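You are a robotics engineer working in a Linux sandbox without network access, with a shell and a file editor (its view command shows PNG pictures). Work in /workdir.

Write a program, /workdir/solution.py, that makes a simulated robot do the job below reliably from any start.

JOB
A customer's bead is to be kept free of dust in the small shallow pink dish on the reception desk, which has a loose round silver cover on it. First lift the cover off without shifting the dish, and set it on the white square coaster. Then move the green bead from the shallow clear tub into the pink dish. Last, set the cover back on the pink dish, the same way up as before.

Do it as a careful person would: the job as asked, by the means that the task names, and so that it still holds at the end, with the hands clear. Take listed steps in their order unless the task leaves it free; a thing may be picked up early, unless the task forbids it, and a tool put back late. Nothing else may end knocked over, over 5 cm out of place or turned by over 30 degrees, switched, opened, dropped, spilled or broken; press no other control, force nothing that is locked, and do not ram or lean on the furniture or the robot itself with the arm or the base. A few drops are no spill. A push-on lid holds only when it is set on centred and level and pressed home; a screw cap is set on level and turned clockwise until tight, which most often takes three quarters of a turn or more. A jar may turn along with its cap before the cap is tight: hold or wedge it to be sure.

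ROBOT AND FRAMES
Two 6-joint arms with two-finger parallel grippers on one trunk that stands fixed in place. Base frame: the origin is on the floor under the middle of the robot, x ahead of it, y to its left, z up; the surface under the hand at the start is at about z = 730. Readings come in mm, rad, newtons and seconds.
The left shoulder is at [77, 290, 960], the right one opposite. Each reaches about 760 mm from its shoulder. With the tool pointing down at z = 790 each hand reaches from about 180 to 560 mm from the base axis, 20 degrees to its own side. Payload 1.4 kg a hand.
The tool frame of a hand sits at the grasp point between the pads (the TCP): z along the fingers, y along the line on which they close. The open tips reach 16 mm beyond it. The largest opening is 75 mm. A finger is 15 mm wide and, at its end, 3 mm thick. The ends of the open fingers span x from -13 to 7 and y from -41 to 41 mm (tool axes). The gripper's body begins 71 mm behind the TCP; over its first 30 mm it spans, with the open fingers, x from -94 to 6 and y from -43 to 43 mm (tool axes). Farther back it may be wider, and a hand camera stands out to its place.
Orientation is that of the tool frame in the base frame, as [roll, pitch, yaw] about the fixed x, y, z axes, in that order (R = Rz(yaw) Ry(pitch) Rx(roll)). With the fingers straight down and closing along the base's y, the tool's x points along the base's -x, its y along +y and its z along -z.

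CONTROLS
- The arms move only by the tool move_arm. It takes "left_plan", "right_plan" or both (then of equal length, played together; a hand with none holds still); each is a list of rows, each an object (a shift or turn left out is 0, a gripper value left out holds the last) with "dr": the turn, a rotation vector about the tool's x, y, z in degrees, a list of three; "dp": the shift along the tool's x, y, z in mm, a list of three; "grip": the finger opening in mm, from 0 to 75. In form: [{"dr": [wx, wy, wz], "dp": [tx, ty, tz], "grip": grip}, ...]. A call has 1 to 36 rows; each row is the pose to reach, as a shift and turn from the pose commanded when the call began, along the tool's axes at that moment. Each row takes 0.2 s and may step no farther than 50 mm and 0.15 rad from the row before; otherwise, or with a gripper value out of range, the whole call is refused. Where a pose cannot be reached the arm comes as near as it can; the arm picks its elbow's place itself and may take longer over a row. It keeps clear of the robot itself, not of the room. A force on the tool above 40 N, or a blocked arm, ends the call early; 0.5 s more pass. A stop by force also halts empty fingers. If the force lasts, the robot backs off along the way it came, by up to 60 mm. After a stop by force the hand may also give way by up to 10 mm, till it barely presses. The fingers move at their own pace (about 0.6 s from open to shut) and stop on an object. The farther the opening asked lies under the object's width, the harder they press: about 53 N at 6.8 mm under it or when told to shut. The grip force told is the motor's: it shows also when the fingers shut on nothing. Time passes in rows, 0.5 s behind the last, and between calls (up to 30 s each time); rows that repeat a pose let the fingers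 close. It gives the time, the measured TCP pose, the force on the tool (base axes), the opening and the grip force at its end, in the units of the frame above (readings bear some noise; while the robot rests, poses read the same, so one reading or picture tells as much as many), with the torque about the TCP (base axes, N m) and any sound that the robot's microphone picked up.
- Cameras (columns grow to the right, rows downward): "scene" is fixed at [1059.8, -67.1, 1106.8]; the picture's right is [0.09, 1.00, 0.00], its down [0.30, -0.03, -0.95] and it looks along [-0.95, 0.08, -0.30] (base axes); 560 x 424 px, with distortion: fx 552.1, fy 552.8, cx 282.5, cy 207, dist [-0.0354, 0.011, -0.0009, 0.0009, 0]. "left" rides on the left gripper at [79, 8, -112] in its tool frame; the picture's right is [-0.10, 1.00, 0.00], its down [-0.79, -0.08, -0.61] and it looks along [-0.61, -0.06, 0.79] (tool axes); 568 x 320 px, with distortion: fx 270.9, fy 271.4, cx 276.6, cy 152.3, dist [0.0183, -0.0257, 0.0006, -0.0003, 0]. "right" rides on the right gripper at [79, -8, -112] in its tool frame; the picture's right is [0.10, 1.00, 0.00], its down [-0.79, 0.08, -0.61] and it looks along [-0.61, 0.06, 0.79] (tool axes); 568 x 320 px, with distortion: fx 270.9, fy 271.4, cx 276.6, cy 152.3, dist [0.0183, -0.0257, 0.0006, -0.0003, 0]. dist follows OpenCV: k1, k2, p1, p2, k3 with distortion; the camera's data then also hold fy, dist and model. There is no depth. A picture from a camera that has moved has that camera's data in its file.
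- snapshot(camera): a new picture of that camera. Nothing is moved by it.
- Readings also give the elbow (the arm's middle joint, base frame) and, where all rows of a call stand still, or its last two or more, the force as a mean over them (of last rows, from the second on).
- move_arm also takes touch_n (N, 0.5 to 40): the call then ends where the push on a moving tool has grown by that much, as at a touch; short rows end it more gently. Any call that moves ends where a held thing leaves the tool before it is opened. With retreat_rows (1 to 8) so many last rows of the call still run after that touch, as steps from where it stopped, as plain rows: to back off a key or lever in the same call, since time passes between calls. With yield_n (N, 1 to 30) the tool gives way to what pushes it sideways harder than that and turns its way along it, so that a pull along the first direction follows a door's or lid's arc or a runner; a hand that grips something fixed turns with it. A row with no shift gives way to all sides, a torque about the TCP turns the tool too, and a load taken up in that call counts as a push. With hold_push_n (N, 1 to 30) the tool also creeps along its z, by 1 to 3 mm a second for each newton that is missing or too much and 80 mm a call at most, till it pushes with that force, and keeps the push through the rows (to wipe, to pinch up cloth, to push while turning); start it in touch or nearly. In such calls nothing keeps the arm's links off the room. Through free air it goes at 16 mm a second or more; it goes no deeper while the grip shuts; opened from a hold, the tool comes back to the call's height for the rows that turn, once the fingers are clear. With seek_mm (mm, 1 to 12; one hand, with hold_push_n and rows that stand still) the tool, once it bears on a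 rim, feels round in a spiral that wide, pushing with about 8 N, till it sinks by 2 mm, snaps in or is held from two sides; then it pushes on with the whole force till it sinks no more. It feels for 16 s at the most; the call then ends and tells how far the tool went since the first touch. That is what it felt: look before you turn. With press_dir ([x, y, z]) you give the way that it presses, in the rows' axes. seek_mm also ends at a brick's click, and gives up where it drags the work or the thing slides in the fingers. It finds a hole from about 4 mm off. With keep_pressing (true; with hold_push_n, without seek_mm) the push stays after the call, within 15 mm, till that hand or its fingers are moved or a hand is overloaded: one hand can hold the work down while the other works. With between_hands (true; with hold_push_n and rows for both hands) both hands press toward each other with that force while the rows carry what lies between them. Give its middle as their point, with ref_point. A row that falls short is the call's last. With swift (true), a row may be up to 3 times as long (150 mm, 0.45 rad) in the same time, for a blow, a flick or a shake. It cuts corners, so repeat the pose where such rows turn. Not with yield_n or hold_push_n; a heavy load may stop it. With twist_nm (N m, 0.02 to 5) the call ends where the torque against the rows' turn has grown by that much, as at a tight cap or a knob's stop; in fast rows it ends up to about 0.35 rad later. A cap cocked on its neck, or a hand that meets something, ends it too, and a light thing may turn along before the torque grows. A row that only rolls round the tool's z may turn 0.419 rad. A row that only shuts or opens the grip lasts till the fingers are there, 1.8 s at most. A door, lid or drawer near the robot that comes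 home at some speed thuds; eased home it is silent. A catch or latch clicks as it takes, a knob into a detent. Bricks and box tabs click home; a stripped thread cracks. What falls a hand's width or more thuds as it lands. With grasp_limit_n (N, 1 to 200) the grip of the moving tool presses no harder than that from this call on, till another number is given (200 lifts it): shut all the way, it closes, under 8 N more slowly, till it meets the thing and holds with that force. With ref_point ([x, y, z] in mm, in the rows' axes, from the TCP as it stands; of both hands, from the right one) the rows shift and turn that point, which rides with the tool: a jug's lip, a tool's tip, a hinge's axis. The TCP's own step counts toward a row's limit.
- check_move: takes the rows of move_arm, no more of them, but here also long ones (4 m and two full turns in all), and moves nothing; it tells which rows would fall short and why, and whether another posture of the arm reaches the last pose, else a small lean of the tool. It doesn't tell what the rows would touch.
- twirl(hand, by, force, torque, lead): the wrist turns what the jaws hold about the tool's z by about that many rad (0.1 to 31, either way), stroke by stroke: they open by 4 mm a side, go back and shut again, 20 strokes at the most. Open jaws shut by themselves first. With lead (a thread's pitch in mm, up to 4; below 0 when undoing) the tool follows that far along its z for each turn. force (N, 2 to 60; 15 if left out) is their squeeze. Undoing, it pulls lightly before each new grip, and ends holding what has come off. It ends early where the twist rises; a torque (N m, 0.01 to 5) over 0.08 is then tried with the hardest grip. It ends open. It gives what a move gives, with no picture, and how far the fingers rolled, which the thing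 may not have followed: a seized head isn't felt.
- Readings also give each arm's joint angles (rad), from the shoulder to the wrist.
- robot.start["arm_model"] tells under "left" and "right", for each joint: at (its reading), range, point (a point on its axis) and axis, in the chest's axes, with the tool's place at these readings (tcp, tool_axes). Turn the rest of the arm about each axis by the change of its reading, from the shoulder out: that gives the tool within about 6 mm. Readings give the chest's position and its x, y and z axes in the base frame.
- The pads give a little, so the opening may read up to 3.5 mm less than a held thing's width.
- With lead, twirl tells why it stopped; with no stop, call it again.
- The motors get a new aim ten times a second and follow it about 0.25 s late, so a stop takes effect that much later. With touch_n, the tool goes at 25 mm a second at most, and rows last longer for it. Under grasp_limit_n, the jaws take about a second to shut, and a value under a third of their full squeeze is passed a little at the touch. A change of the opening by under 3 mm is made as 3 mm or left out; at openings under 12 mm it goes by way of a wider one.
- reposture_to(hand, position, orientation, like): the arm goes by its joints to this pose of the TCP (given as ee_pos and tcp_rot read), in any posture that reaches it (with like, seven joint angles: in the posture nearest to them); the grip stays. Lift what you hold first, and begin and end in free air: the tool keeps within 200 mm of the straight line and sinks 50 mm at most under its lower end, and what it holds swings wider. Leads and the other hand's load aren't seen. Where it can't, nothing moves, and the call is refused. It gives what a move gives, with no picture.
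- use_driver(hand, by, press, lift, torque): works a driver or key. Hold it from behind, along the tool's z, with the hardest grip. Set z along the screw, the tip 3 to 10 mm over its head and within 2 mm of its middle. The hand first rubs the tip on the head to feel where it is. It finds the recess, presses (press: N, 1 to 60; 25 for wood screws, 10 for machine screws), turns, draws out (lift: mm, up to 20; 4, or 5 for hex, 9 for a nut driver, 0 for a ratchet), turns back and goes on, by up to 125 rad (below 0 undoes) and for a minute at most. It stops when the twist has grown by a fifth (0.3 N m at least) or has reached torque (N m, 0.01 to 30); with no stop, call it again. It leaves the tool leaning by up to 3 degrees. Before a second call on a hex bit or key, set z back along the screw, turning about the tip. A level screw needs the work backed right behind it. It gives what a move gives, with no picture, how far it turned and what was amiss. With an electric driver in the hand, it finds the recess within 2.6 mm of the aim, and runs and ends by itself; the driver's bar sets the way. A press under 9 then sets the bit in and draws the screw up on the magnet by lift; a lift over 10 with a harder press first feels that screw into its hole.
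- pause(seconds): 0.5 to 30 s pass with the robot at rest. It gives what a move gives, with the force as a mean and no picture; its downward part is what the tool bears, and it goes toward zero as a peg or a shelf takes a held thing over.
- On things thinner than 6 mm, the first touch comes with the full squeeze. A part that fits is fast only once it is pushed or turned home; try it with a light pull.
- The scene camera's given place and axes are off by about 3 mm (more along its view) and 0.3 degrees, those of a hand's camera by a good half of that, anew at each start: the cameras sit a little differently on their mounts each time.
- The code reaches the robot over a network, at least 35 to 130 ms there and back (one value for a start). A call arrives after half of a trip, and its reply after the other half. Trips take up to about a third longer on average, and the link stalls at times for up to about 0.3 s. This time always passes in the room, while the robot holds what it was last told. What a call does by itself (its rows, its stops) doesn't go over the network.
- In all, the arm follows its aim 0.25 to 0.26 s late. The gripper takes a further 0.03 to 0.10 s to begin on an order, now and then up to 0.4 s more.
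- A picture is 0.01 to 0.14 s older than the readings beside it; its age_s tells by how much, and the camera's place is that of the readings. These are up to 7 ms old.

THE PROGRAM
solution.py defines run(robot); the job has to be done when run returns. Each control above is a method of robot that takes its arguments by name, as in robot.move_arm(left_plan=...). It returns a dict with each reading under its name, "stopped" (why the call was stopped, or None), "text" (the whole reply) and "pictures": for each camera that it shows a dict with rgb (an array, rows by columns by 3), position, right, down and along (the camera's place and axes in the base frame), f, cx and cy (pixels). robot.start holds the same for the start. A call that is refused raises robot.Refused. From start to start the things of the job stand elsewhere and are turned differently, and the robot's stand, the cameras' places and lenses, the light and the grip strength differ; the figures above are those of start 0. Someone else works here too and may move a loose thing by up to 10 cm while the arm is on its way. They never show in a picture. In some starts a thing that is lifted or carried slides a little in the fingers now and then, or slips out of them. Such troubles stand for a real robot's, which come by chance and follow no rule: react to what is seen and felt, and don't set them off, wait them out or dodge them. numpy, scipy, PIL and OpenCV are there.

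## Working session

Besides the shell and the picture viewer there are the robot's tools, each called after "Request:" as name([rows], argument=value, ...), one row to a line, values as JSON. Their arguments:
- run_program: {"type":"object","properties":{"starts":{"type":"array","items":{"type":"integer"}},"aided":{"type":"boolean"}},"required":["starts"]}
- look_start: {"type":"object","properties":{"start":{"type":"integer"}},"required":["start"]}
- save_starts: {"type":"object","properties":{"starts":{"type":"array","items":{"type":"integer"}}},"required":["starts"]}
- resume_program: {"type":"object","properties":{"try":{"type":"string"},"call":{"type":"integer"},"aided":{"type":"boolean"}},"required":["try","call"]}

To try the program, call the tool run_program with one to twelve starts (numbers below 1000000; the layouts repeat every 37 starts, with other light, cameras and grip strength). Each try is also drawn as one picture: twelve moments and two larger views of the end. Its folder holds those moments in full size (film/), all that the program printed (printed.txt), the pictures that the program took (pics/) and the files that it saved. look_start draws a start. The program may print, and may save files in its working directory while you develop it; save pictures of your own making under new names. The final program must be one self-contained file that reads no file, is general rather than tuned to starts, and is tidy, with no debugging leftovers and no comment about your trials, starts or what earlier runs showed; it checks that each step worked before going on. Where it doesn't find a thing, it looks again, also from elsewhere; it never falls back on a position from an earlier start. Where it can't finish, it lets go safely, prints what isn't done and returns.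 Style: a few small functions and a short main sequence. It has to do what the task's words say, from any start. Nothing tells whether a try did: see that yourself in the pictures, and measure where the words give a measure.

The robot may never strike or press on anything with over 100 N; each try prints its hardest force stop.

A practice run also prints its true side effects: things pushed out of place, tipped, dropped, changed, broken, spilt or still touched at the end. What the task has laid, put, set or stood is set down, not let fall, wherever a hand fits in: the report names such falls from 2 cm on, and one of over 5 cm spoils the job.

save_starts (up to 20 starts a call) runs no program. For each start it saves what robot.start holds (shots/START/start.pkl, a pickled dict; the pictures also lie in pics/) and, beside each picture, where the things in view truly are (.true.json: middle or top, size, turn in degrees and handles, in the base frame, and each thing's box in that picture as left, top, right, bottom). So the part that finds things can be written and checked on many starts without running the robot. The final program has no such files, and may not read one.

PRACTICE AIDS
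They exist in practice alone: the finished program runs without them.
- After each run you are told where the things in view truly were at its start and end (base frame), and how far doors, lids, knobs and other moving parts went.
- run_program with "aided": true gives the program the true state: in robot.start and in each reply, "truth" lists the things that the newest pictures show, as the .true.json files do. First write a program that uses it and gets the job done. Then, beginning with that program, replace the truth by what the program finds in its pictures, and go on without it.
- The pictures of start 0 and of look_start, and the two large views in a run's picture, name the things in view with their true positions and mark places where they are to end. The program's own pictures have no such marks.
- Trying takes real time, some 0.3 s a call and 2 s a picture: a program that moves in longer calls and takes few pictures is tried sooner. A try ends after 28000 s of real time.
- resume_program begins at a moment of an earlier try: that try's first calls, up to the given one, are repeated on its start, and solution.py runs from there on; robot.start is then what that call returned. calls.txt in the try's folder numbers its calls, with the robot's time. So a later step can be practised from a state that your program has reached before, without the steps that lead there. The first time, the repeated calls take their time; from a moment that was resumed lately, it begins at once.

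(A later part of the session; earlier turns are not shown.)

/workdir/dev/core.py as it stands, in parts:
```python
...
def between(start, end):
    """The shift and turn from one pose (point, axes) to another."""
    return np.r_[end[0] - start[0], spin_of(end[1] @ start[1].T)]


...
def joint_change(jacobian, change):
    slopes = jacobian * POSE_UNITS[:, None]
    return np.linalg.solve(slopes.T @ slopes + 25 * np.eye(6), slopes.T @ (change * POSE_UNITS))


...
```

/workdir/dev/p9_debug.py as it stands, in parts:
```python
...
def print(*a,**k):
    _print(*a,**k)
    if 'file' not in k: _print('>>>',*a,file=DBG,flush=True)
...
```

Request:
run_program(starts=[9,12,13,18,27,102], aided=true)

```text
start 9: the program ran to its end; ended at 469 s after 275 calls; force stops 0; side effects: none; picture: runs/009_start9/film.png
truly, at the start (base frame, mm): plug middle [550.0, -10.0, 766.0], turned -90.0 degrees; blank coaster middle [565.0, 134.0, 732.0], turned 37.0 degrees; letter bead middle [590.0, -180.0, 742.0], turned -90.0 degrees; resin mould middle [550.0, -10.0, 741.0], turned -90.0 degrees; lidded tub middle [594.0, -184.0, 749.0], turned -90.0 degrees; price stand middle [620.0, -323.0, 880.0], turned -178.0 degrees; lid middle [759.0, -234.0, 993.0], turned -90.0 degrees; water bottle middle [759.0, -234.0, 864.0], turned -90.0 degrees
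truly, at the end (base frame, mm): plug middle [547.0, -14.0, 766.0], turned -95.0 degrees; blank coaster middle [565.0, 134.0, 732.0], turned 37.0 degrees; resin mould middle [546.0, -14.0, 741.0], turned -93.0 degrees; price stand middle [620.0, -323.0, 880.0], turned -178.0 degrees; lidded tub middle [594.0, -182.0, 749.0], turned -90.0 degrees; craft case lid middle [598.0, 469.0, 791.0], turned to -0.0 degrees (shut 0.0, open 115.0); craft case middle [598.0, 469.0, 755.0], turned -58.0 degrees
truly, parts that move: craft case lid turns from 0 (shut) to 115 (open) degrees: -0 at the start, -0 to -0 on the way, -0 at the end
While moving the bead into the dish: the bead could not be centred on the dish.
While moving the bead into the dish: the bead could not be centred on the dish.
Done: the bead lies in the dish and the cover is back on it.

start 12: the program ran to its end; ended at 214 s after 131 calls; force stops 0; side effects: none; picture: runs/009_start12/film.png
truly, at the start (base frame, mm): plug middle [500.0, -10.0, 766.0], turned -90.0 degrees; blank coaster middle [598.0, 156.0, 732.0], turned -39.0 degrees; letter bead middle [540.0, -180.0, 742.0], turned -90.0 degrees; resin mould middle [500.0, -10.0, 741.0], turned -90.0 degrees; lidded tub middle [544.0, -184.0, 749.0], turned -90.0 degrees; price stand middle [570.0, -323.0, 880.0], turned -178.0 degrees; block frame middle [400.0, -487.0, 1120.0], turned -98.0 degrees; lid middle [709.0, -234.0, 993.0], turned -90.0 degrees; water bottle middle [709.0, -234.0, 864.0], turned -90.0 degrees
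truly, at the end (base frame, mm): plug middle [502.0, -10.0, 766.0], turned -90.0 degrees; blank coaster middle [598.0, 155.0, 732.0], turned -39.0 degrees; resin mould middle [500.0, -10.0, 741.0], turned -90.0 degrees; price stand middle [570.0, -323.0, 880.0], turned -178.0 degrees; block frame middle [400.0, -487.0, 1120.0], turned -98.0 degrees; lidded tub middle [544.0, -184.0, 749.0], turned -90.0 degrees; craft case lid middle [548.0, 469.0, 791.0], turned to -0.0 degrees (shut 0.0, open 115.0); craft case middle [548.0, 469.0, 755.0], turned -58.0 degrees; lid middle [709.0, -234.0, 993.0], turned -90.0 degrees; water bottle middle [709.0, -234.0, 864.0], turned -90.0 degrees
truly, parts that move: craft case lid turns from 0 (shut) to 115 (open) degrees: -0 at the start, -0 to -0 on the way, -0 at the end
Done: the bead lies in the dish and the cover is back on it.

start 13: the program ran to its end; ended at 206 s after 130 calls; force stops 0; side effects: none; picture: runs/009_start13/film.png
truly, at the start (base frame, mm): plug middle [500.0, 40.0, 766.0], turned -90.0 degrees; blank coaster middle [415.0, 175.0, 732.0], turned -86.0 degrees; letter bead middle [540.0, -130.0, 742.0], turned -90.0 degrees; resin mould middle [500.0, 40.0, 741.0], turned -90.0 degrees; lidded tub middle [544.0, -134.0, 749.0], turned -90.0 degrees; price stand middle [570.0, -273.0, 880.0], turned -178.0 degrees; lid middle [709.0, -184.0, 993.0], turned -90.0 degrees; drink flask lid middle [762.0, 257.0, 878.0], turned -90.0 degrees; water bottle middle [709.0, -184.0, 864.0], turned -90.0 degrees; craft case lid middle [548.0, 519.0, 791.0], turned to -0.0 degrees (shut 0.0, open 115.0); drink flask middle [762.0, 257.0, 793.0], turned -90.0 degrees
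truly, at the end (base frame, mm): plug middle [500.0, 40.0, 766.0], turned -99.0 degrees; blank coaster middle [415.0, 175.0, 732.0], turned -86.0 degrees; resin mould middle [500.0, 40.0, 741.0], turned -90.0 degrees; price stand middle [570.0, -273.0, 880.0], turned -178.0 degrees; lidded tub middle [544.0, -134.0, 749.0], turned -90.0 degrees; craft case lid middle [548.0, 519.0, 791.0], turned to -0.0 degrees (shut 0.0, open 115.0); craft case middle [548.0, 519.0, 755.0], turned -58.0 degrees; lid middle [709.0, -184.0, 993.0], turned -90.0 degrees; water bottle middle [709.0, -184.0, 864.0], turned -90.0 degrees
truly, parts that move: craft case lid turns from 0 (shut) to 115 (open) degrees: -0 at the start, -0 to -0 on the way, -0 at the end
Done: the bead lies in the dish and the cover is back on it.

start 18: the program ran to its end; ended at 208 s after 128 calls; force stops 0; side effects: none; picture: runs/009_start18/film.png
truly, at the start (base frame, mm): plug middle [450.0, -10.0, 766.0], turned -90.0 degrees; blank coaster middle [318.0, 105.0, 732.0], turned -156.0 degrees; letter bead middle [490.0, -180.0, 742.0], turned -90.0 degrees; resin mould middle [450.0, -10.0, 741.0], turned -90.0 degrees; lidded tub middle [494.0, -183.0, 749.0], turned -90.0 degrees; price stand middle [520.0, -323.0, 880.0], turned -178.0 degrees; block frame middle [350.0, -486.0, 1120.0], turned -98.0 degrees; drink flask lid middle [712.0, 208.0, 878.0], turned -90.0 degrees; drink flask middle [712.0, 208.0, 793.0], turned -90.0 degrees; craft case lid middle [498.0, 470.0, 791.0], turned to -0.0 degrees (shut 0.0, open 115.0)
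truly, at the end (base frame, mm): plug middle [449.0, -11.0, 766.0], turned -90.0 degrees; blank coaster middle [319.0, 106.0, 732.0], turned -156.0 degrees; resin mould middle [450.0, -10.0, 741.0], turned -90.0 degrees; price stand middle [520.0, -323.0, 880.0], turned -178.0 degrees; lidded tub middle [494.0, -183.0, 749.0], turned -90.0 degrees; block frame middle [350.0, -486.0, 1120.0], turned -98.0 degrees; craft case lid middle [498.0, 470.0, 791.0], turned to -0.0 degrees (shut 0.0, open 115.0); craft case middle [498.0, 470.0, 755.0], turned -58.0 degrees; water bottle middle [659.0, -234.0, 864.0], turned -90.0 degrees; drink flask lid middle [712.0, 208.0, 878.0], turned -90.0 degrees
truly, parts that move: craft case lid turns from 0 (shut) to 115 (open) degrees: -0 at the start, -0 to -0 on the way, -0 at the end
Done: the bead lies in the dish and the cover is back on it.

start 27: the program ran to its end; ended at 204 s after 122 calls; force stops 0; side effects: none; picture: runs/009_start27/film.png
truly, at the start (base frame, mm): plug middle [450.0, -60.0, 766.0], turned -90.0 degrees; blank coaster middle [552.0, -16.0, 732.0], turned 171.0 degrees; letter bead middle [490.0, -230.0, 742.0], turned -90.0 degrees; resin mould middle [450.0, -60.0, 741.0], turned -90.0 degrees; lidded tub middle [494.0, -234.0, 749.0], turned -90.0 degrees; price stand middle [520.0, -373.0, 880.0], turned -178.0 degrees; lid middle [659.0, -284.0, 993.0], turned -90.0 degrees; craft case lid middle [498.0, 419.0, 791.0], turned to -0.0 degrees (shut 0.0, open 115.0); block frame middle [350.0, -537.0, 1120.0], turned -98.0 degrees; drink flask lid middle [712.0, 157.0, 878.0], turned -90.0 degrees; water bottle middle [659.0, -284.0, 864.0], turned -90.0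 degrees; craft case middle [498.0, 419.0, 755.0], turned -58.0 degrees; drink flask middle [712.0, 157.0, 793.0], turned -90.0 degrees
truly, at the end (base frame, mm): plug middle [451.0, -59.0, 766.0], turned -89.0 degrees; blank coaster middle [552.0, -16.0, 732.0], turned 171.0 degrees; letter bead middle [446.0, -64.0, 742.0], turned -59.0 degrees; resin mould middle [450.0, -60.0, 741.0], turned -90.0 degrees; price stand middle [520.0, -373.0, 880.0], turned -178.0 degrees; lidded tub middle [494.0, -234.0, 749.0], turned -90.0 degrees; craft case lid middle [498.0, 419.0, 791.0], turned to -0.0 degrees (shut 0.0, open 115.0); craft case middle [498.0, 419.0, 755.0], turned -58.0 degrees; block frame middle [350.0, -537.0, 1120.0], turned -98.0 degrees; lid middle [659.0, -284.0, 993.0], turned -90.0 degrees; water bottle middle [659.0, -284.0, 864.0], turned -90.0 degrees; drink flask lid middle [712.0, 157.0, 878.0], turned -90.0 degrees
truly, parts that move: craft case lid turns from 0 (shut) to 115 (open) degrees: -0 at the start, -0 to -0 on the way, -0 at the end
Done: the bead lies in the dish and the cover is back on it.

start 102: the program ran to its end; ended at 217 s after 137 calls; force stops 0; side effects: none; picture: runs/009_start102/film.png
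truly, at the start (base frame, mm): plug middle [450.0, -60.0, 766.0], turned -90.0 degrees; blank coaster middle [407.0, 101.0, 732.0], turned -116.0 degrees; letter bead middle [490.0, -230.0, 742.0], turned -90.0 degrees; resin mould middle [450.0, -60.0, 741.0], turned -90.0 degrees; lidded tub middle [494.0, -234.0, 749.0], turned -90.0 degrees; price stand middle [520.0, -373.0, 880.0], turned -178.0 degrees; craft case lid middle [498.0, 419.0, 791.0], turned to -0.0 degrees (shut 0.0, open 115.0); block frame middle [350.0, -537.0, 1120.0], turned -98.0 degrees; drink flask lid middle [712.0, 157.0, 878.0], turned -90.0 degrees; craft case middle [498.0, 419.0, 755.0], turned -58.0 degrees; water bottle middle [659.0, -284.0, 864.0], turned -90.0 degrees; drink flask middle [712.0, 157.0, 793.0], turned -90.0 degrees
truly, at the end (base frame, mm): plug middle [451.0, -60.0, 766.0], turned -89.0 degrees; blank coaster middle [407.0, 101.0, 732.0], turned -116.0 degrees; resin mould middle [450.0, -60.0, 741.0], turned -90.0 degrees; price stand middle [520.0, -373.0, 880.0], turned -178.0 degrees; lidded tub middle [494.0, -234.0, 749.0], turned -90.0 degrees; craft case lid middle [498.0, 419.0, 791.0], turned to -0.0 degrees (shut 0.0, open 115.0); craft case middle [498.0, 419.0, 755.0], turned -58.0 degrees; block frame middle [350.0, -537.0, 1120.0], turned -98.0 degrees; water bottle middle [659.0, -284.0, 864.0], turned -90.0 degrees; drink flask lid middle [712.0, 157.0, 878.0], turned -90.0 degrees
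truly, parts that move: craft case lid turns from 0 (shut) to 115 (open) degrees: -0 at the start, -0 to -0 on the way, -0 at the end
Done: the bead lies in the dish and the cover is back on it.
```

```bash
cd /workdir/dev; python3 t7.py 009 | head -5; grep -n "truth dish" ../runs/009*/debug.txt; sed -n '/STEP setting the cover on the coaster/,/>>> While/p' ../runs/009_start9/debug.txt | cut -c1-170 | head -75; grep -h -A1 " down " ../runs/009*/debug.txt | grep -v '^--' | paste - - | cut -c1-120
```

```text
('cover', 'coaster', 'near') 20 dist,out,side,z,ray,tied-out mean [153.8  -0.    0.1  -0.1   0.   -0.2] sd [3.2 0.4 0.3 0.4 0.5 0.5]
('cover', 'coaster', 'far') 8 dist,out,side,z,ray,tied-out mean [237.3  -1.5  -0.4   0.1  -1.1  -1.4] sd [3.8 0.6 0.3 0.4 0.4 0.7]
('bead', 'dish', 'near') 41 dist,out,side,z,ray,tied-out mean [155.7   2.1  -0.1   0.2   1.7   2.4] sd [4.2 3.8 0.5 2.1 3.9 3.9]
('cover', 'dish', 'far') 7 dist,out,side,z,ray,tied-out mean [225.3  18.9 -11.2   2.7  11.2  21.5] sd [ 3.2 46.8 27.2  8.5 26.6 55. ]
('cover', 'dish', 'near') 22 dist,out,side,z,ray,tied-out mean [152.6  -0.5   0.1   0.3  -0.5   0. ] sd [2.2 0.5 0.4 0.9 0.9 1.2]
../runs/009_start9/debug.txt:209:      truth dish [548. -12. 730. -91.   0.] -> [546. -13. 730. -93.   0.]
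STEP setting the cover on the coaster True
  #55 snapshot scene
    dish: [539.1  -8.2 727.6] spin [-0.  -0.  -0.9] lean [-0.  -0.3] m1.00 s1.00  err [-10.9   2.8  -2.4]
  #56 snapshot scene
    bead: [ 591.1 -179.6  734.8] spin [ 0.   0.  -2.5] lean [-0.   0.1] m0.96 s1.00  err [1.1 0.4 0.8]
  plan right pitch 24
  #58 snapshot right
    dish: [552.5 -10.1 726.9] spin [-0.   0.  -2.1] lean [-0.9  2.4] m1.00 s1.00  err [ 2.5  0.9 -3.1]
    dish: [552.4 -10.1 726.7] spin [-0.   0.  -2.2] lean [-0.9  2.4] m1.00 s1.00  err [ 2.4  0.9 -3.3]
    holds_bead False
  #60 snapshot right
    bead: [ 589.9 -181.7  733.7] spin [-0.  -0.   2.7] lean [-0.   2.3] m0.88 s1.00  err [-0.1 -1.7 -0.3]
  plan right pitch 27
  #61 grip 35 -> 35.0 [ 539.3 -194.6  817.9]
  #64 settle miss [1.3 0.  1.2]
  #65 snapshot right
    bead: [ 587.9 -184.2  735.1] spin [-0.  -0.   2.6] lean [-0.2  2.6] m1.00 s1.00 handle-pinch [ -1.3  -2.6 -35.6] err [-2.1 -4.2  1.1]
  #67 settle miss [0.1 0.1 2.6]
  #68 snapshot right
    bead: [ 588.  -183.8  735.5] spin [-0.   0.   2.4] lean [-0.3  2.6] m1.00 s1.00 handle-pinch [ -0.4   0.3 -35.2] err [-2.  -3.8  1.5]
  #73 settle miss [0.6 1.1 0.4]
  #74 snapshot right
    bead: [ 588.8 -183.7  734. ] spin [-0.   0.   3.4] lean [-0.4  2.7] m0.89 s1.00 handle-pinch [ 0.6  0.9 -1.1] err [-1.2 -3.7  0. ]
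  #79 settle miss [ 0.6 -1.   0.4]
  #80 snapshot right
    bead: [ 588.3 -182.2  733.2] spin [-0.   0.   3.3] lean [-0.2  2.7] m0.87 s1.00 handle-pinch [-0.7  0.6 -0.4] err [-1.7 -2.2 -0.8]
  #81 grip 0 -> 15.3 [ 588.6 -183.2  744.6]
     creep [-0.5 -0.4  0. ]
  #82 rise [ 587.  -184.7  783. ] 15.3
  #83 settle miss [-0.3 -0.1 -0.4]
  #83 settle miss [-0.2 -0.2 -2.4]
      truth bead [ 590. -180.  734.  -90.    0.] -> [554.  -7. 773. -61.   2.]
  #84 snapshot right
    bead: [554.1 -10.1 773.7] spin [-0.5 -0.2 32.1] lean [-0.9  2.5] m0.71 s0.44 handle-pinch [-0.2 -0.3 -0.2] err [ 0.1 -3.1  0.7]
    dish: [552.7 -12.5 727.3] spin [-0.   0.  -0.8] lean [-1.1  2.4] m1.00 s0.92  err [ 2.7 -1.5 -2.7]
  #86 settle miss [ 0.1  0.4 -0. ]
      truth bead [554.  -7. 773. -61.   2.] -> [552.  -7. 734. -61.   2.]
  #87 snapshot right
    bead: [557.4 -10.2 731.4] spin [-0.4  0.1 32. ] lean [-0.9  2.5] m0.61 s0.47 handle-pinch [ 3.8  1.8 -3. ] err [ 5.4 -3.2 -2.6]
    dish: [553.4 -14.7 727.5] spin [-0.  -0.  -4.8] lean [-0.6  1.9] m1.00 s0.77  err [ 3.4 -3.7 -2.5]
  #92 settle miss [-0.2  0.1 -1.3]
      truth bead [552.  -7. 734. -61.   2.] -> [549. -11. 738. -61.   1.]
  #93 snapshot right
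    bead: [555.8 -13.  734.8] spin [-0.4  0.1 31.8] lean [-0.9  2.4] m0.62 s0.43 handle-pinch [ 4.9  2.7 -4. ] err [ 6.8 -2.  -3.2]
    dish: [554.1 -14.7 728.1] spin [ 0.  -0.  -4.2] lean [-0.7  1.9] m1.00 s0.76  err [ 4.1 -3.7 -1.9]
  #96 settle miss [-0.  -0.2  0.3]
  #97 snapshot right
    bead: [556.1 -12.7 733.7] spin [-0.6 -0.1 32.4] lean [-0.9  2.5] m0.62 s0.43 handle-pinch [ 6.1  3.7 -5. ] err [ 8.1 -0.7 -4.3]
    dish: [553.5 -14.4 727.9] spin [ 0. -0. -2.] lean [-0.6  1.9] m1.00 s0.76  err [ 3.5 -3.4 -2.1]
  #98 settle miss [-0.3 -0.2 -0.2]
  #99 snapshot right
    bead: [556.  -12.3 734.3] spin [-0.3 -0.  32.2] lean [-0.9  2.5] m0.62 s0.44 handle-pinch [ 7.3  4.5 -6. ] err [ 9.  -0.3 -4.7]
    dish: [554.  -14.5 728. ] spin [ 0.  -0.  -0.7] lean [-0.5  1.8] m1.00 s0.77  err [ 4.  -3.5 -2. ]
  #104 settle miss [-1.6 -0.3 -2.8]
      truth bead [547. -12. 739. -61.   1.] -> [547. -13. 743. -61.   1.]
  #105 snapshot right
    bead: [557.3 -12.7 737.2] spin [-0.5 -0.3 31.1] lean [-0.8  2.5] m0.62 s0.44 handle-pinch [ 8.2  5.1 -6.5] err [10.3  0.3 -5.8]
    dish: [553.7 -14.6 727.8] spin [ 0.  -0.   1.8] lean [-0.7  1.9] m1.00 s0.78  err [ 3.7 -3.6 -2.2]
>>> While moving the bead into the dish: the bead could not be centred on the dish.
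STEP setting the cover on the coaster True
  #124 snapshot scene
    dish: [539.1  -8.1 727.6] spin [-0.  -0.  -6.4] lean [-0.  -0.3] m1.00 s1.00  err [-10.9   2.9  -2.4]
  #125 snapshot scene
    bead: [ 591.1 -180.2  734.9] spin [ 0.   0.  -2.5] lean [-0.   0.1] m1.00 s1.00  err [2.1 0.8 0.9]
  plan right pitch 24
  #128 snapshot right
    dish: [552.3 -10.5 726.8] spin [ 0. -0. -0.] lean [-0.8  2.3] m1.00 s1.00  err [ 2.3  0.5 -3.2]
    dish: [552.3 -10.5 726.7] spin [ 0.  -0.   1.5] lean [-0.9  2.3] m1.00 s1.00  err [ 2.3  0.5 -3.3]
    holds_bead False
  #130 snapshot right
    bead: [ 588.8 -182.4  733.9] spin [-0.  -0.   3.8] lean [-0.   2.2] m0.92 s1.00  err [-0.2 -1.4 -0.1]
  plan right pitch 27
  #131 grip 35 -> 35.4 [ 542.2 -189.9  819.5]
  #133 settle miss [-1.  -0.5 -1.4]
  #134 snapshot right
  #37 down [ 0.7 -0.2 -1. ] miss [-0.5  0.6 -0.8]	  #38 grip 32 -> 32.0 [410.7  95.2 756.3]
  #82 down [-0.2 -1.9 -2.8] miss [-1.3  0.1 -0.1]	  #83 grip 27 -> 27.2 [448.  -54.9 754.3]
  #131 down [-1.6  0.5 -2.8] miss [-0.8 -0.4 -0.3]	  #132 grip 32 -> 32.0 [450.8 -68.  777.3]
  #41 down [-0.   0.6 -2.2] miss [ 1.4 -0.6  1.6]	  #42 grip 32 -> 31.8 [598.4 153.5 756.4]
  #88 down [-0.1 -0.6 -3.7] miss [1.1 0.5 0.7]	  #89 grip 27 -> 27.3 [499.4  -0.4 753. ]
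  #125 down [-1.1 -0.1 -3.6] miss [-0.7 -0.  -0.1]	  #126 grip 32 -> 31.8 [503.6 -13.6 773.5]
  #39 down [-0.2  0.4 -3.1] miss [ 1.2 -0.8  0.8]	  #40 grip 31 -> 31.2 [417.1 171.6 767.2]
  #87 down [-1.9  0.5 -2.3] miss [ 0.3 -1.6 -2.2]	  #88 grip 27 -> 27.2 [498.2  41.5 754.4]
  #124 down [ 0.4  1.4 -3.5] miss [-0.1 -0.8 -0.3]	  #125 grip 31 -> 31.2 [499.4  34.2 778.9]
  #35 down [ 0.3  0.7 -2. ] miss [-0.3 -1.2  0.8]	  #36 grip 32 -> 31.8 [318.4 110.6 751.6]
  #93 down [-0.6 -1.9 -2.6] miss [ 1.5  0.3 -0.8]	  #94 grip 27 -> 27.0 [444.3   1.2 766.2]
  #122 down [ 0.2  1.2 -3.1] miss [-0.9 -1.3 -0.9]	  #123 grip 32 -> 31.8 [449.9  -0.2 770.9]
  #32 down [-0.5  0.4 -4.5] miss [0.6 0.9 0.6]	  #33 grip 32 -> 31.6 [555.2 -11.7 759.8]
  #72 down [-1.1  0.1 -2.1] miss [0.2 0.8 1.4]	  #73 grip 27 -> 27.2 [446.3 -57.  753.4]
  #116 down [ 0.5  0.3 -2.9] miss [-1.1 -1.3 -0.8]	  #117 grip 32 -> 31.6 [452.6 -49.9 780.2]
  #48 down [-0.7 -1.3 -4.2] miss [0.6 0.2 0.4]	  #49 grip 32 -> 32.0 [568.4 127.2 766.2]
  #115 down [-0.3  0.5 -4.4] miss [ 0.7  1.  -0.9]	  #116 grip 27 -> 26.9 [ 588.1 -183.8  745.3]
  #188 down [-0.6  0.3 -2.9] miss [-1.3 -0.5 -1.3]	  #189 grip 27 -> 27.2 [ 588.8 -183.5  738.9]
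  #225 down [-1.6 -0.3 -3.5] miss [1.1 0.7 0. ]	  #226 grip 27 -> 27.2 [544.3 -18.6 745.5]
  #269 down [-0.3  0.3 -2.4] miss [ 0.2 -0.7 -1.6]	  #270 grip 32 -> 31.6 [549.9 -22.4 785.5]
```

```bash
cd /workdir/dev; cat > t8.py <<'E'
import pickle,sys,numpy as np
np.set_printoptions(precision=1,suppress=True,linewidth=220,formatter={'float':'{:5.1f}'.format})
from core import *
for m in pickle.load(open(f'../runs/{sys.argv[1]}/moves.pkl','rb')):
    if not int(sys.argv[2])<=m['n']<=int(sys.argv[3]): continue
    ch=between(m['before'],m['target']); sw=joint_change(m['J'],ch)
    print(m['n'],m['side'][0],m['caller'][:6].ljust(6),'%4.1f'%m['pace'],'d',ch[:3],'miss',m['target'][0]-m['after'][0],'want',np.clip(sw*1e3,-99,99),'over',np.clip((m['q1']-m['q0']-sw)*1e3,-99,99),'lead',m['lead1']*1e3)
print(m['lag']*1e3)
E
python3 t8.py 009_start9 45 100
```

```text
45 l settle 25.0 d [  0.4  -0.6   0.3] miss [  0.7   0.5  -1.0] want [  0.0   0.0  -0.0  -2.5  -2.4   0.0] over [ -0.0  -4.0   4.0   0.5   0.4  -0.0] lead [  1.8 -16.9  -1.2  -5.1  -3.8   6.4]
46 l settle 25.0 d [  0.7   0.5   0.2] miss [  0.5  -0.4   0.5] want [ -0.0   0.0  -0.0  -2.3   3.7  -0.0] over [  2.0  -0.0   0.0   2.3   5.3   4.0] lead [  1.0 -17.1  -2.1  -6.1  -2.6   2.2]
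48 l touch_  0.5 d [ -0.7  -1.3  -4.2] miss [  0.6   0.2   0.4] want [  3.0   7.9   4.2 -12.2   1.6   2.5] over [ -1.0   1.1  -3.2   1.2  -3.6  -2.5] lead [  1.8  11.6   1.0  -8.5   1.0   4.6]
50 l rise    2.5 d [  0.0   0.0  23.0] miss [  0.0  -0.5   0.7] want [  0.0 -43.3 -22.4  65.6   0.0   0.0] over [ -0.0  -1.7   8.4  -6.6  -0.0  -0.0] lead [  2.7 -21.5  -5.4   5.4   1.8   1.2]
51 l look_a 25.0 d [-47.4  16.5  42.4] miss [ -0.5   1.7  -4.3] want [ 11.0   1.4 -99.0  99.0  31.2  -7.0] over [ -1.0 -54.4  39.7   5.2  -4.2  -5.0] lead [  1.3 -10.7  -8.9   7.0   5.7  -3.9]
54 l park   25.0 d [-232.5 107.5  91.6] miss [ -1.4   2.5  -4.1] want [-99.0 -99.0  99.0  99.0 -20.7 -99.0] over [ 99.0 -14.3  99.0 -99.0  27.7  99.0] lead [-12.8  -7.9  12.3   2.4  -7.2 -14.9]
57 r look_a 25.0 d [206.5 215.9 -103.9] miss [ -0.4   0.8   1.3] want [ 99.0  99.0 -99.0  99.0 -50.7 -99.0] over [ 99.0 -99.0  99.0 -99.0  51.7  99.0] lead [  6.0   1.6   8.8  -6.4  -6.0  -8.4]
59 r look_a 25.0 d [ 44.9 -156.9  -2.0] miss [  4.2   4.0   6.6] want [-99.0  36.1 -55.4  10.8  -7.3  -8.6] over [  5.7 -99.0  99.0 -99.0   4.3   3.6] lead [ -1.3  -6.9 -12.2   6.6  -5.0  -4.4]
62 r settle  7.9 d [ 50.6  13.0 -35.0] miss [ -1.0  -2.4  -5.0] want [ 17.3  99.0 -99.0 -99.0  87.9  99.0] over [  0.7 -27.6  36.1 -23.8 -16.9   4.3] lead [  2.6  20.7 -18.1   4.0   8.6   6.6]
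63 r settle  1.0 d [ -1.0  -2.4  -5.0] miss [ -2.3   0.7  -1.9] want [ -2.9  12.0  -5.0   3.9   3.2  -0.4] over [ -2.1   0.0  -9.0   3.1   0.8   0.4] lead [ -2.3  17.2  -4.7   0.4   9.2   5.8]
64 r settle 25.0 d [ -2.3   0.7  -0.6] miss [  1.3   0.0   2.5] want [  0.0   0.1  -0.0   8.5  -6.6  -0.1] over [ -0.0   4.9   0.0   1.5  -0.4   2.1] lead [ -3.4  13.6  -6.4   3.7  -7.6   3.5]
66 r settle 25.0 d [ -1.3  -2.6  -0.4] miss [  1.2   1.3   1.7] want [ -0.0   0.1  -0.1   7.2  12.5   0.1] over [  0.0   4.9  -5.9   5.8   1.5  -0.1] lead [ -1.6   9.5  -4.0   2.9   4.8   4.4]
67 r settle  1.0 d [  1.2   1.3   4.7] miss [  0.1   0.1   2.6] want [ -0.9 -24.9  34.0 -32.8  -9.6  -5.7] over [  0.9  14.9 -20.0  16.8   2.6  -4.3] lead [ -2.7 -25.3  20.4 -16.1  -9.0  -5.3]
69 r settle  4.4 d [ -0.4   0.3 -35.2] miss [  5.0  -0.6   7.1] want [ -0.4  57.5  42.3 -99.0  -2.0   4.5] over [  0.4  -1.5  27.7 -15.1  -3.0   3.5] lead [ -3.9  10.7   6.8  -8.6  -3.5   1.4]
70 r settle  1.1 d [  5.0  -0.6   7.1] miss [  1.0   0.6   0.6] want [ -1.3  -5.4 -16.6   8.8   4.8  -5.3] over [ -0.7   1.4  -0.4   9.2  -1.8   4.3] lead [ -2.8 -18.4  -2.5  -4.7   6.5  -9.8]
71 r settle 25.0 d [  1.0   0.6   0.3] miss [ -0.9  -1.0  -2.1] want [ -0.0   0.0  -0.0  -4.7  -2.0   0.0] over [  0.0  -3.0   0.0  -2.3  -7.0  -6.0] lead [ -2.9 -13.8  -3.9  -4.2  -1.9  -4.4]
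72 r settle  1.0 d [ -0.9  -1.0  -1.8] miss [  2.7   0.8   4.3] want [  1.0   2.1   2.8  -1.3   8.1   2.7] over [ -1.0   0.9  11.2  -5.7  -1.1   1.3] lead [ -2.1  11.2  -5.5   3.8   7.1   3.6]
73 r settle  1.0 d [  2.7   0.8   4.3] miss [  0.6   1.1   0.4] want [  0.8  -2.2 -12.4   7.9   1.4  -1.1] over [ -0.8   0.2   0.4   2.1   4.6   1.1] lead [ -1.0 -16.1  -6.2   1.3   4.7   3.0]
75 r settle 25.0 d [  0.6   0.9   0.2] miss [  1.7   0.2   0.1] want [  0.0   0.0  -0.0  -3.1  -4.0   0.0] over [ -0.0  -0.0  -2.0   3.1  -5.0  -0.0] lead [ -0.8 -15.9  -5.2  -3.8  -1.4   1.4]
76 r settle 25.0 d [  1.7   0.2   0.4] miss [  1.5  -0.3   0.1] want [ -0.0   0.0  -0.0  -6.9   1.3   0.0] over [  0.0  -0.0   0.0   6.9  -1.3  -0.0] lead [ -1.4 -15.6  -4.8 -10.3   0.2   2.7]
77 r settle  1.0 d [  1.5  -0.3  -1.6] miss [ -2.7  -0.2  -1.6] want [  0.5   6.2  -4.5  -4.7   4.7  -1.1] over [ -0.5  -0.2  -0.5  -5.3  -1.7   3.1] lead [  0.1  13.0  -0.2  -6.5   8.0   1.6]
78 r settle  1.0 d [ -2.7  -0.2  -1.6] miss [  0.5  -1.0   0.3] want [  1.5  -0.2   5.2   3.8   2.3  -1.1] over [  1.5   1.2  -5.2   3.2   3.7   1.1] lead [  1.3  12.1   2.8  -0.6   4.0  -1.6]
79 r settle 25.0 d [  0.5  -1.0   0.1] miss [  0.6  -1.0   0.2] want [ -0.0   0.0  -0.0  -1.0   6.0  -0.0] over [  0.0  -0.0   0.0   1.0  -6.0   0.0] lead [  1.2  12.3   2.0  -0.9  11.0  -1.6]
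82 r rise    2.5 d [  0.0   0.0  39.6] miss [  1.5   1.5   1.3] want [ -0.0 -60.0 -51.1  99.0  -0.0  -0.0] over [ -2.0  -8.0  18.1  -4.9   0.0   0.0] lead [  1.2 -14.5 -10.4   0.9   1.6  -0.2]
83 r settle 12.0 d [-33.9 174.1   1.3] miss [ -0.3  -0.1  -0.4] want [ 99.0  99.0 -99.0  99.0 -85.5 -99.0] over [ 24.3 -99.0  99.0 -99.0  12.5  20.3] lead [  4.3  15.4 -14.2   4.0  -3.8  -7.0]
85 r settle  4.9 d [ -1.4  -2.4 -39.4] miss [ -1.3   0.3  -0.8] want [ -3.1  55.2  51.4 -99.0  -3.0  -2.8] over [  0.1  -4.2   6.6  -3.3   1.0  -2.2] lead [ -2.7  14.3   4.2  -3.6  -6.6  -5.0]
86 r settle 25.0 d [ -1.3   0.3  -0.3] miss [  0.1   0.4   0.6] want [  0.0   0.0  -0.0   3.9  -5.5  -0.0] over [ -0.0  -0.0   1.0  -0.9   0.5  -2.0] lead [ -2.9  14.0   2.9   2.4  -8.7  -4.3]
88 r settle  1.0 d [ -4.0  -4.4   3.0] miss [  0.6   0.1   2.6] want [ -2.9 -38.5  65.0 -29.1   1.3   0.2] over [ -1.1   8.5  -9.0   3.1  -5.3  -3.2] lead [ -2.5 -18.9  13.9  -0.7  -1.2   0.8]
89 r settle  1.0 d [  0.6   0.1   2.6] miss [ -2.3  -1.4  -4.1] want [  1.2  -3.4  -3.3   4.6   6.3   5.2] over [  0.8  -3.6  -6.7   0.4  -2.3  -2.2] lead [ -2.3 -15.9  -0.2  -2.2   6.2   7.0]
90 r settle  1.0 d [ -2.3  -1.4  -4.1] miss [  1.0   0.4   2.9] want [  0.1   2.7   9.6  -4.2   1.1   2.4] over [ -0.1   2.3   5.4  -5.8   0.9  -2.4] lead [ -2.3  12.8  -1.2   5.4   7.3   7.5]
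91 r settle  1.0 d [  1.0   0.4   2.9] miss [  0.7   0.6  -0.1] want [  0.0  -1.6  -8.1   7.7   1.1   0.6] over [ -0.0   1.6  -5.9   9.3  -0.1   5.4] lead [ -2.4 -17.3  -2.2  -2.3   4.6   1.6]
92 r settle 25.0 d [  0.7   0.6   0.2] miss [ -0.2   0.1  -1.0] want [  0.0   0.0  -0.0  -3.7  -1.2   0.0] over [ -0.0  -0.0  -5.0   5.7   1.2  -0.0] lead [ -2.3 -17.1   1.7  -7.2   3.4   1.7]
94 r settle 25.0 d [ -1.8  -1.7  -0.6] miss [  3.0   2.4   0.1] want [ -0.0   0.1  -0.0   9.6   3.4   0.0] over [ -2.0  -2.1   2.0   8.4  -1.4  -0.0] lead [ -1.3 -15.7   0.9   0.4   5.1   2.7]
95 r settle  1.0 d [  3.0   2.4   1.0] miss [  1.3   1.1   0.3] want [ -0.1  -6.9  15.0 -29.1  -4.9  -5.9] over [  0.1   3.9  -5.0  11.1   1.9  -5.1] lead [ -1.5 -16.5   4.3  -6.8  -4.7  -2.2]
96 r settle 25.0 d [  1.3   1.1   0.4] miss [ -0.0  -0.2   0.4] want [ -0.0   0.0  -0.1  -6.8  -1.4   0.0] over [  0.0  -2.0   6.1  -3.2   1.4   2.0] lead [ -2.2 -17.4   4.6  -5.9  -6.3  -2.8]
98 r settle  1.0 d [ -2.6  -1.7   1.2] miss [ -0.3  -0.2  -0.2] want [ -0.7 -18.8  32.8 -14.7  -0.6   4.1] over [  0.7   6.8 -15.8   7.7  -3.4  -1.1] lead [ -1.4 -25.5  21.7 -15.7  -2.0   3.3]
100 r settle 25.0 d [ -2.0  -2.2  -0.7] miss [  5.1   3.6   0.6] want [ -0.0   0.2  -0.1  11.4   4.9   0.1] over [  0.0  -7.2  14.1   7.6   0.1  -0.1] lead [ -0.8 -16.9   6.2   0.8   6.1   4.0]
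[[ -4.0 -20.2   1.7  -7.6  -4.7  -3.7]
 [  2.1   8.8   6.0  -1.4   5.2   2.7]]
```

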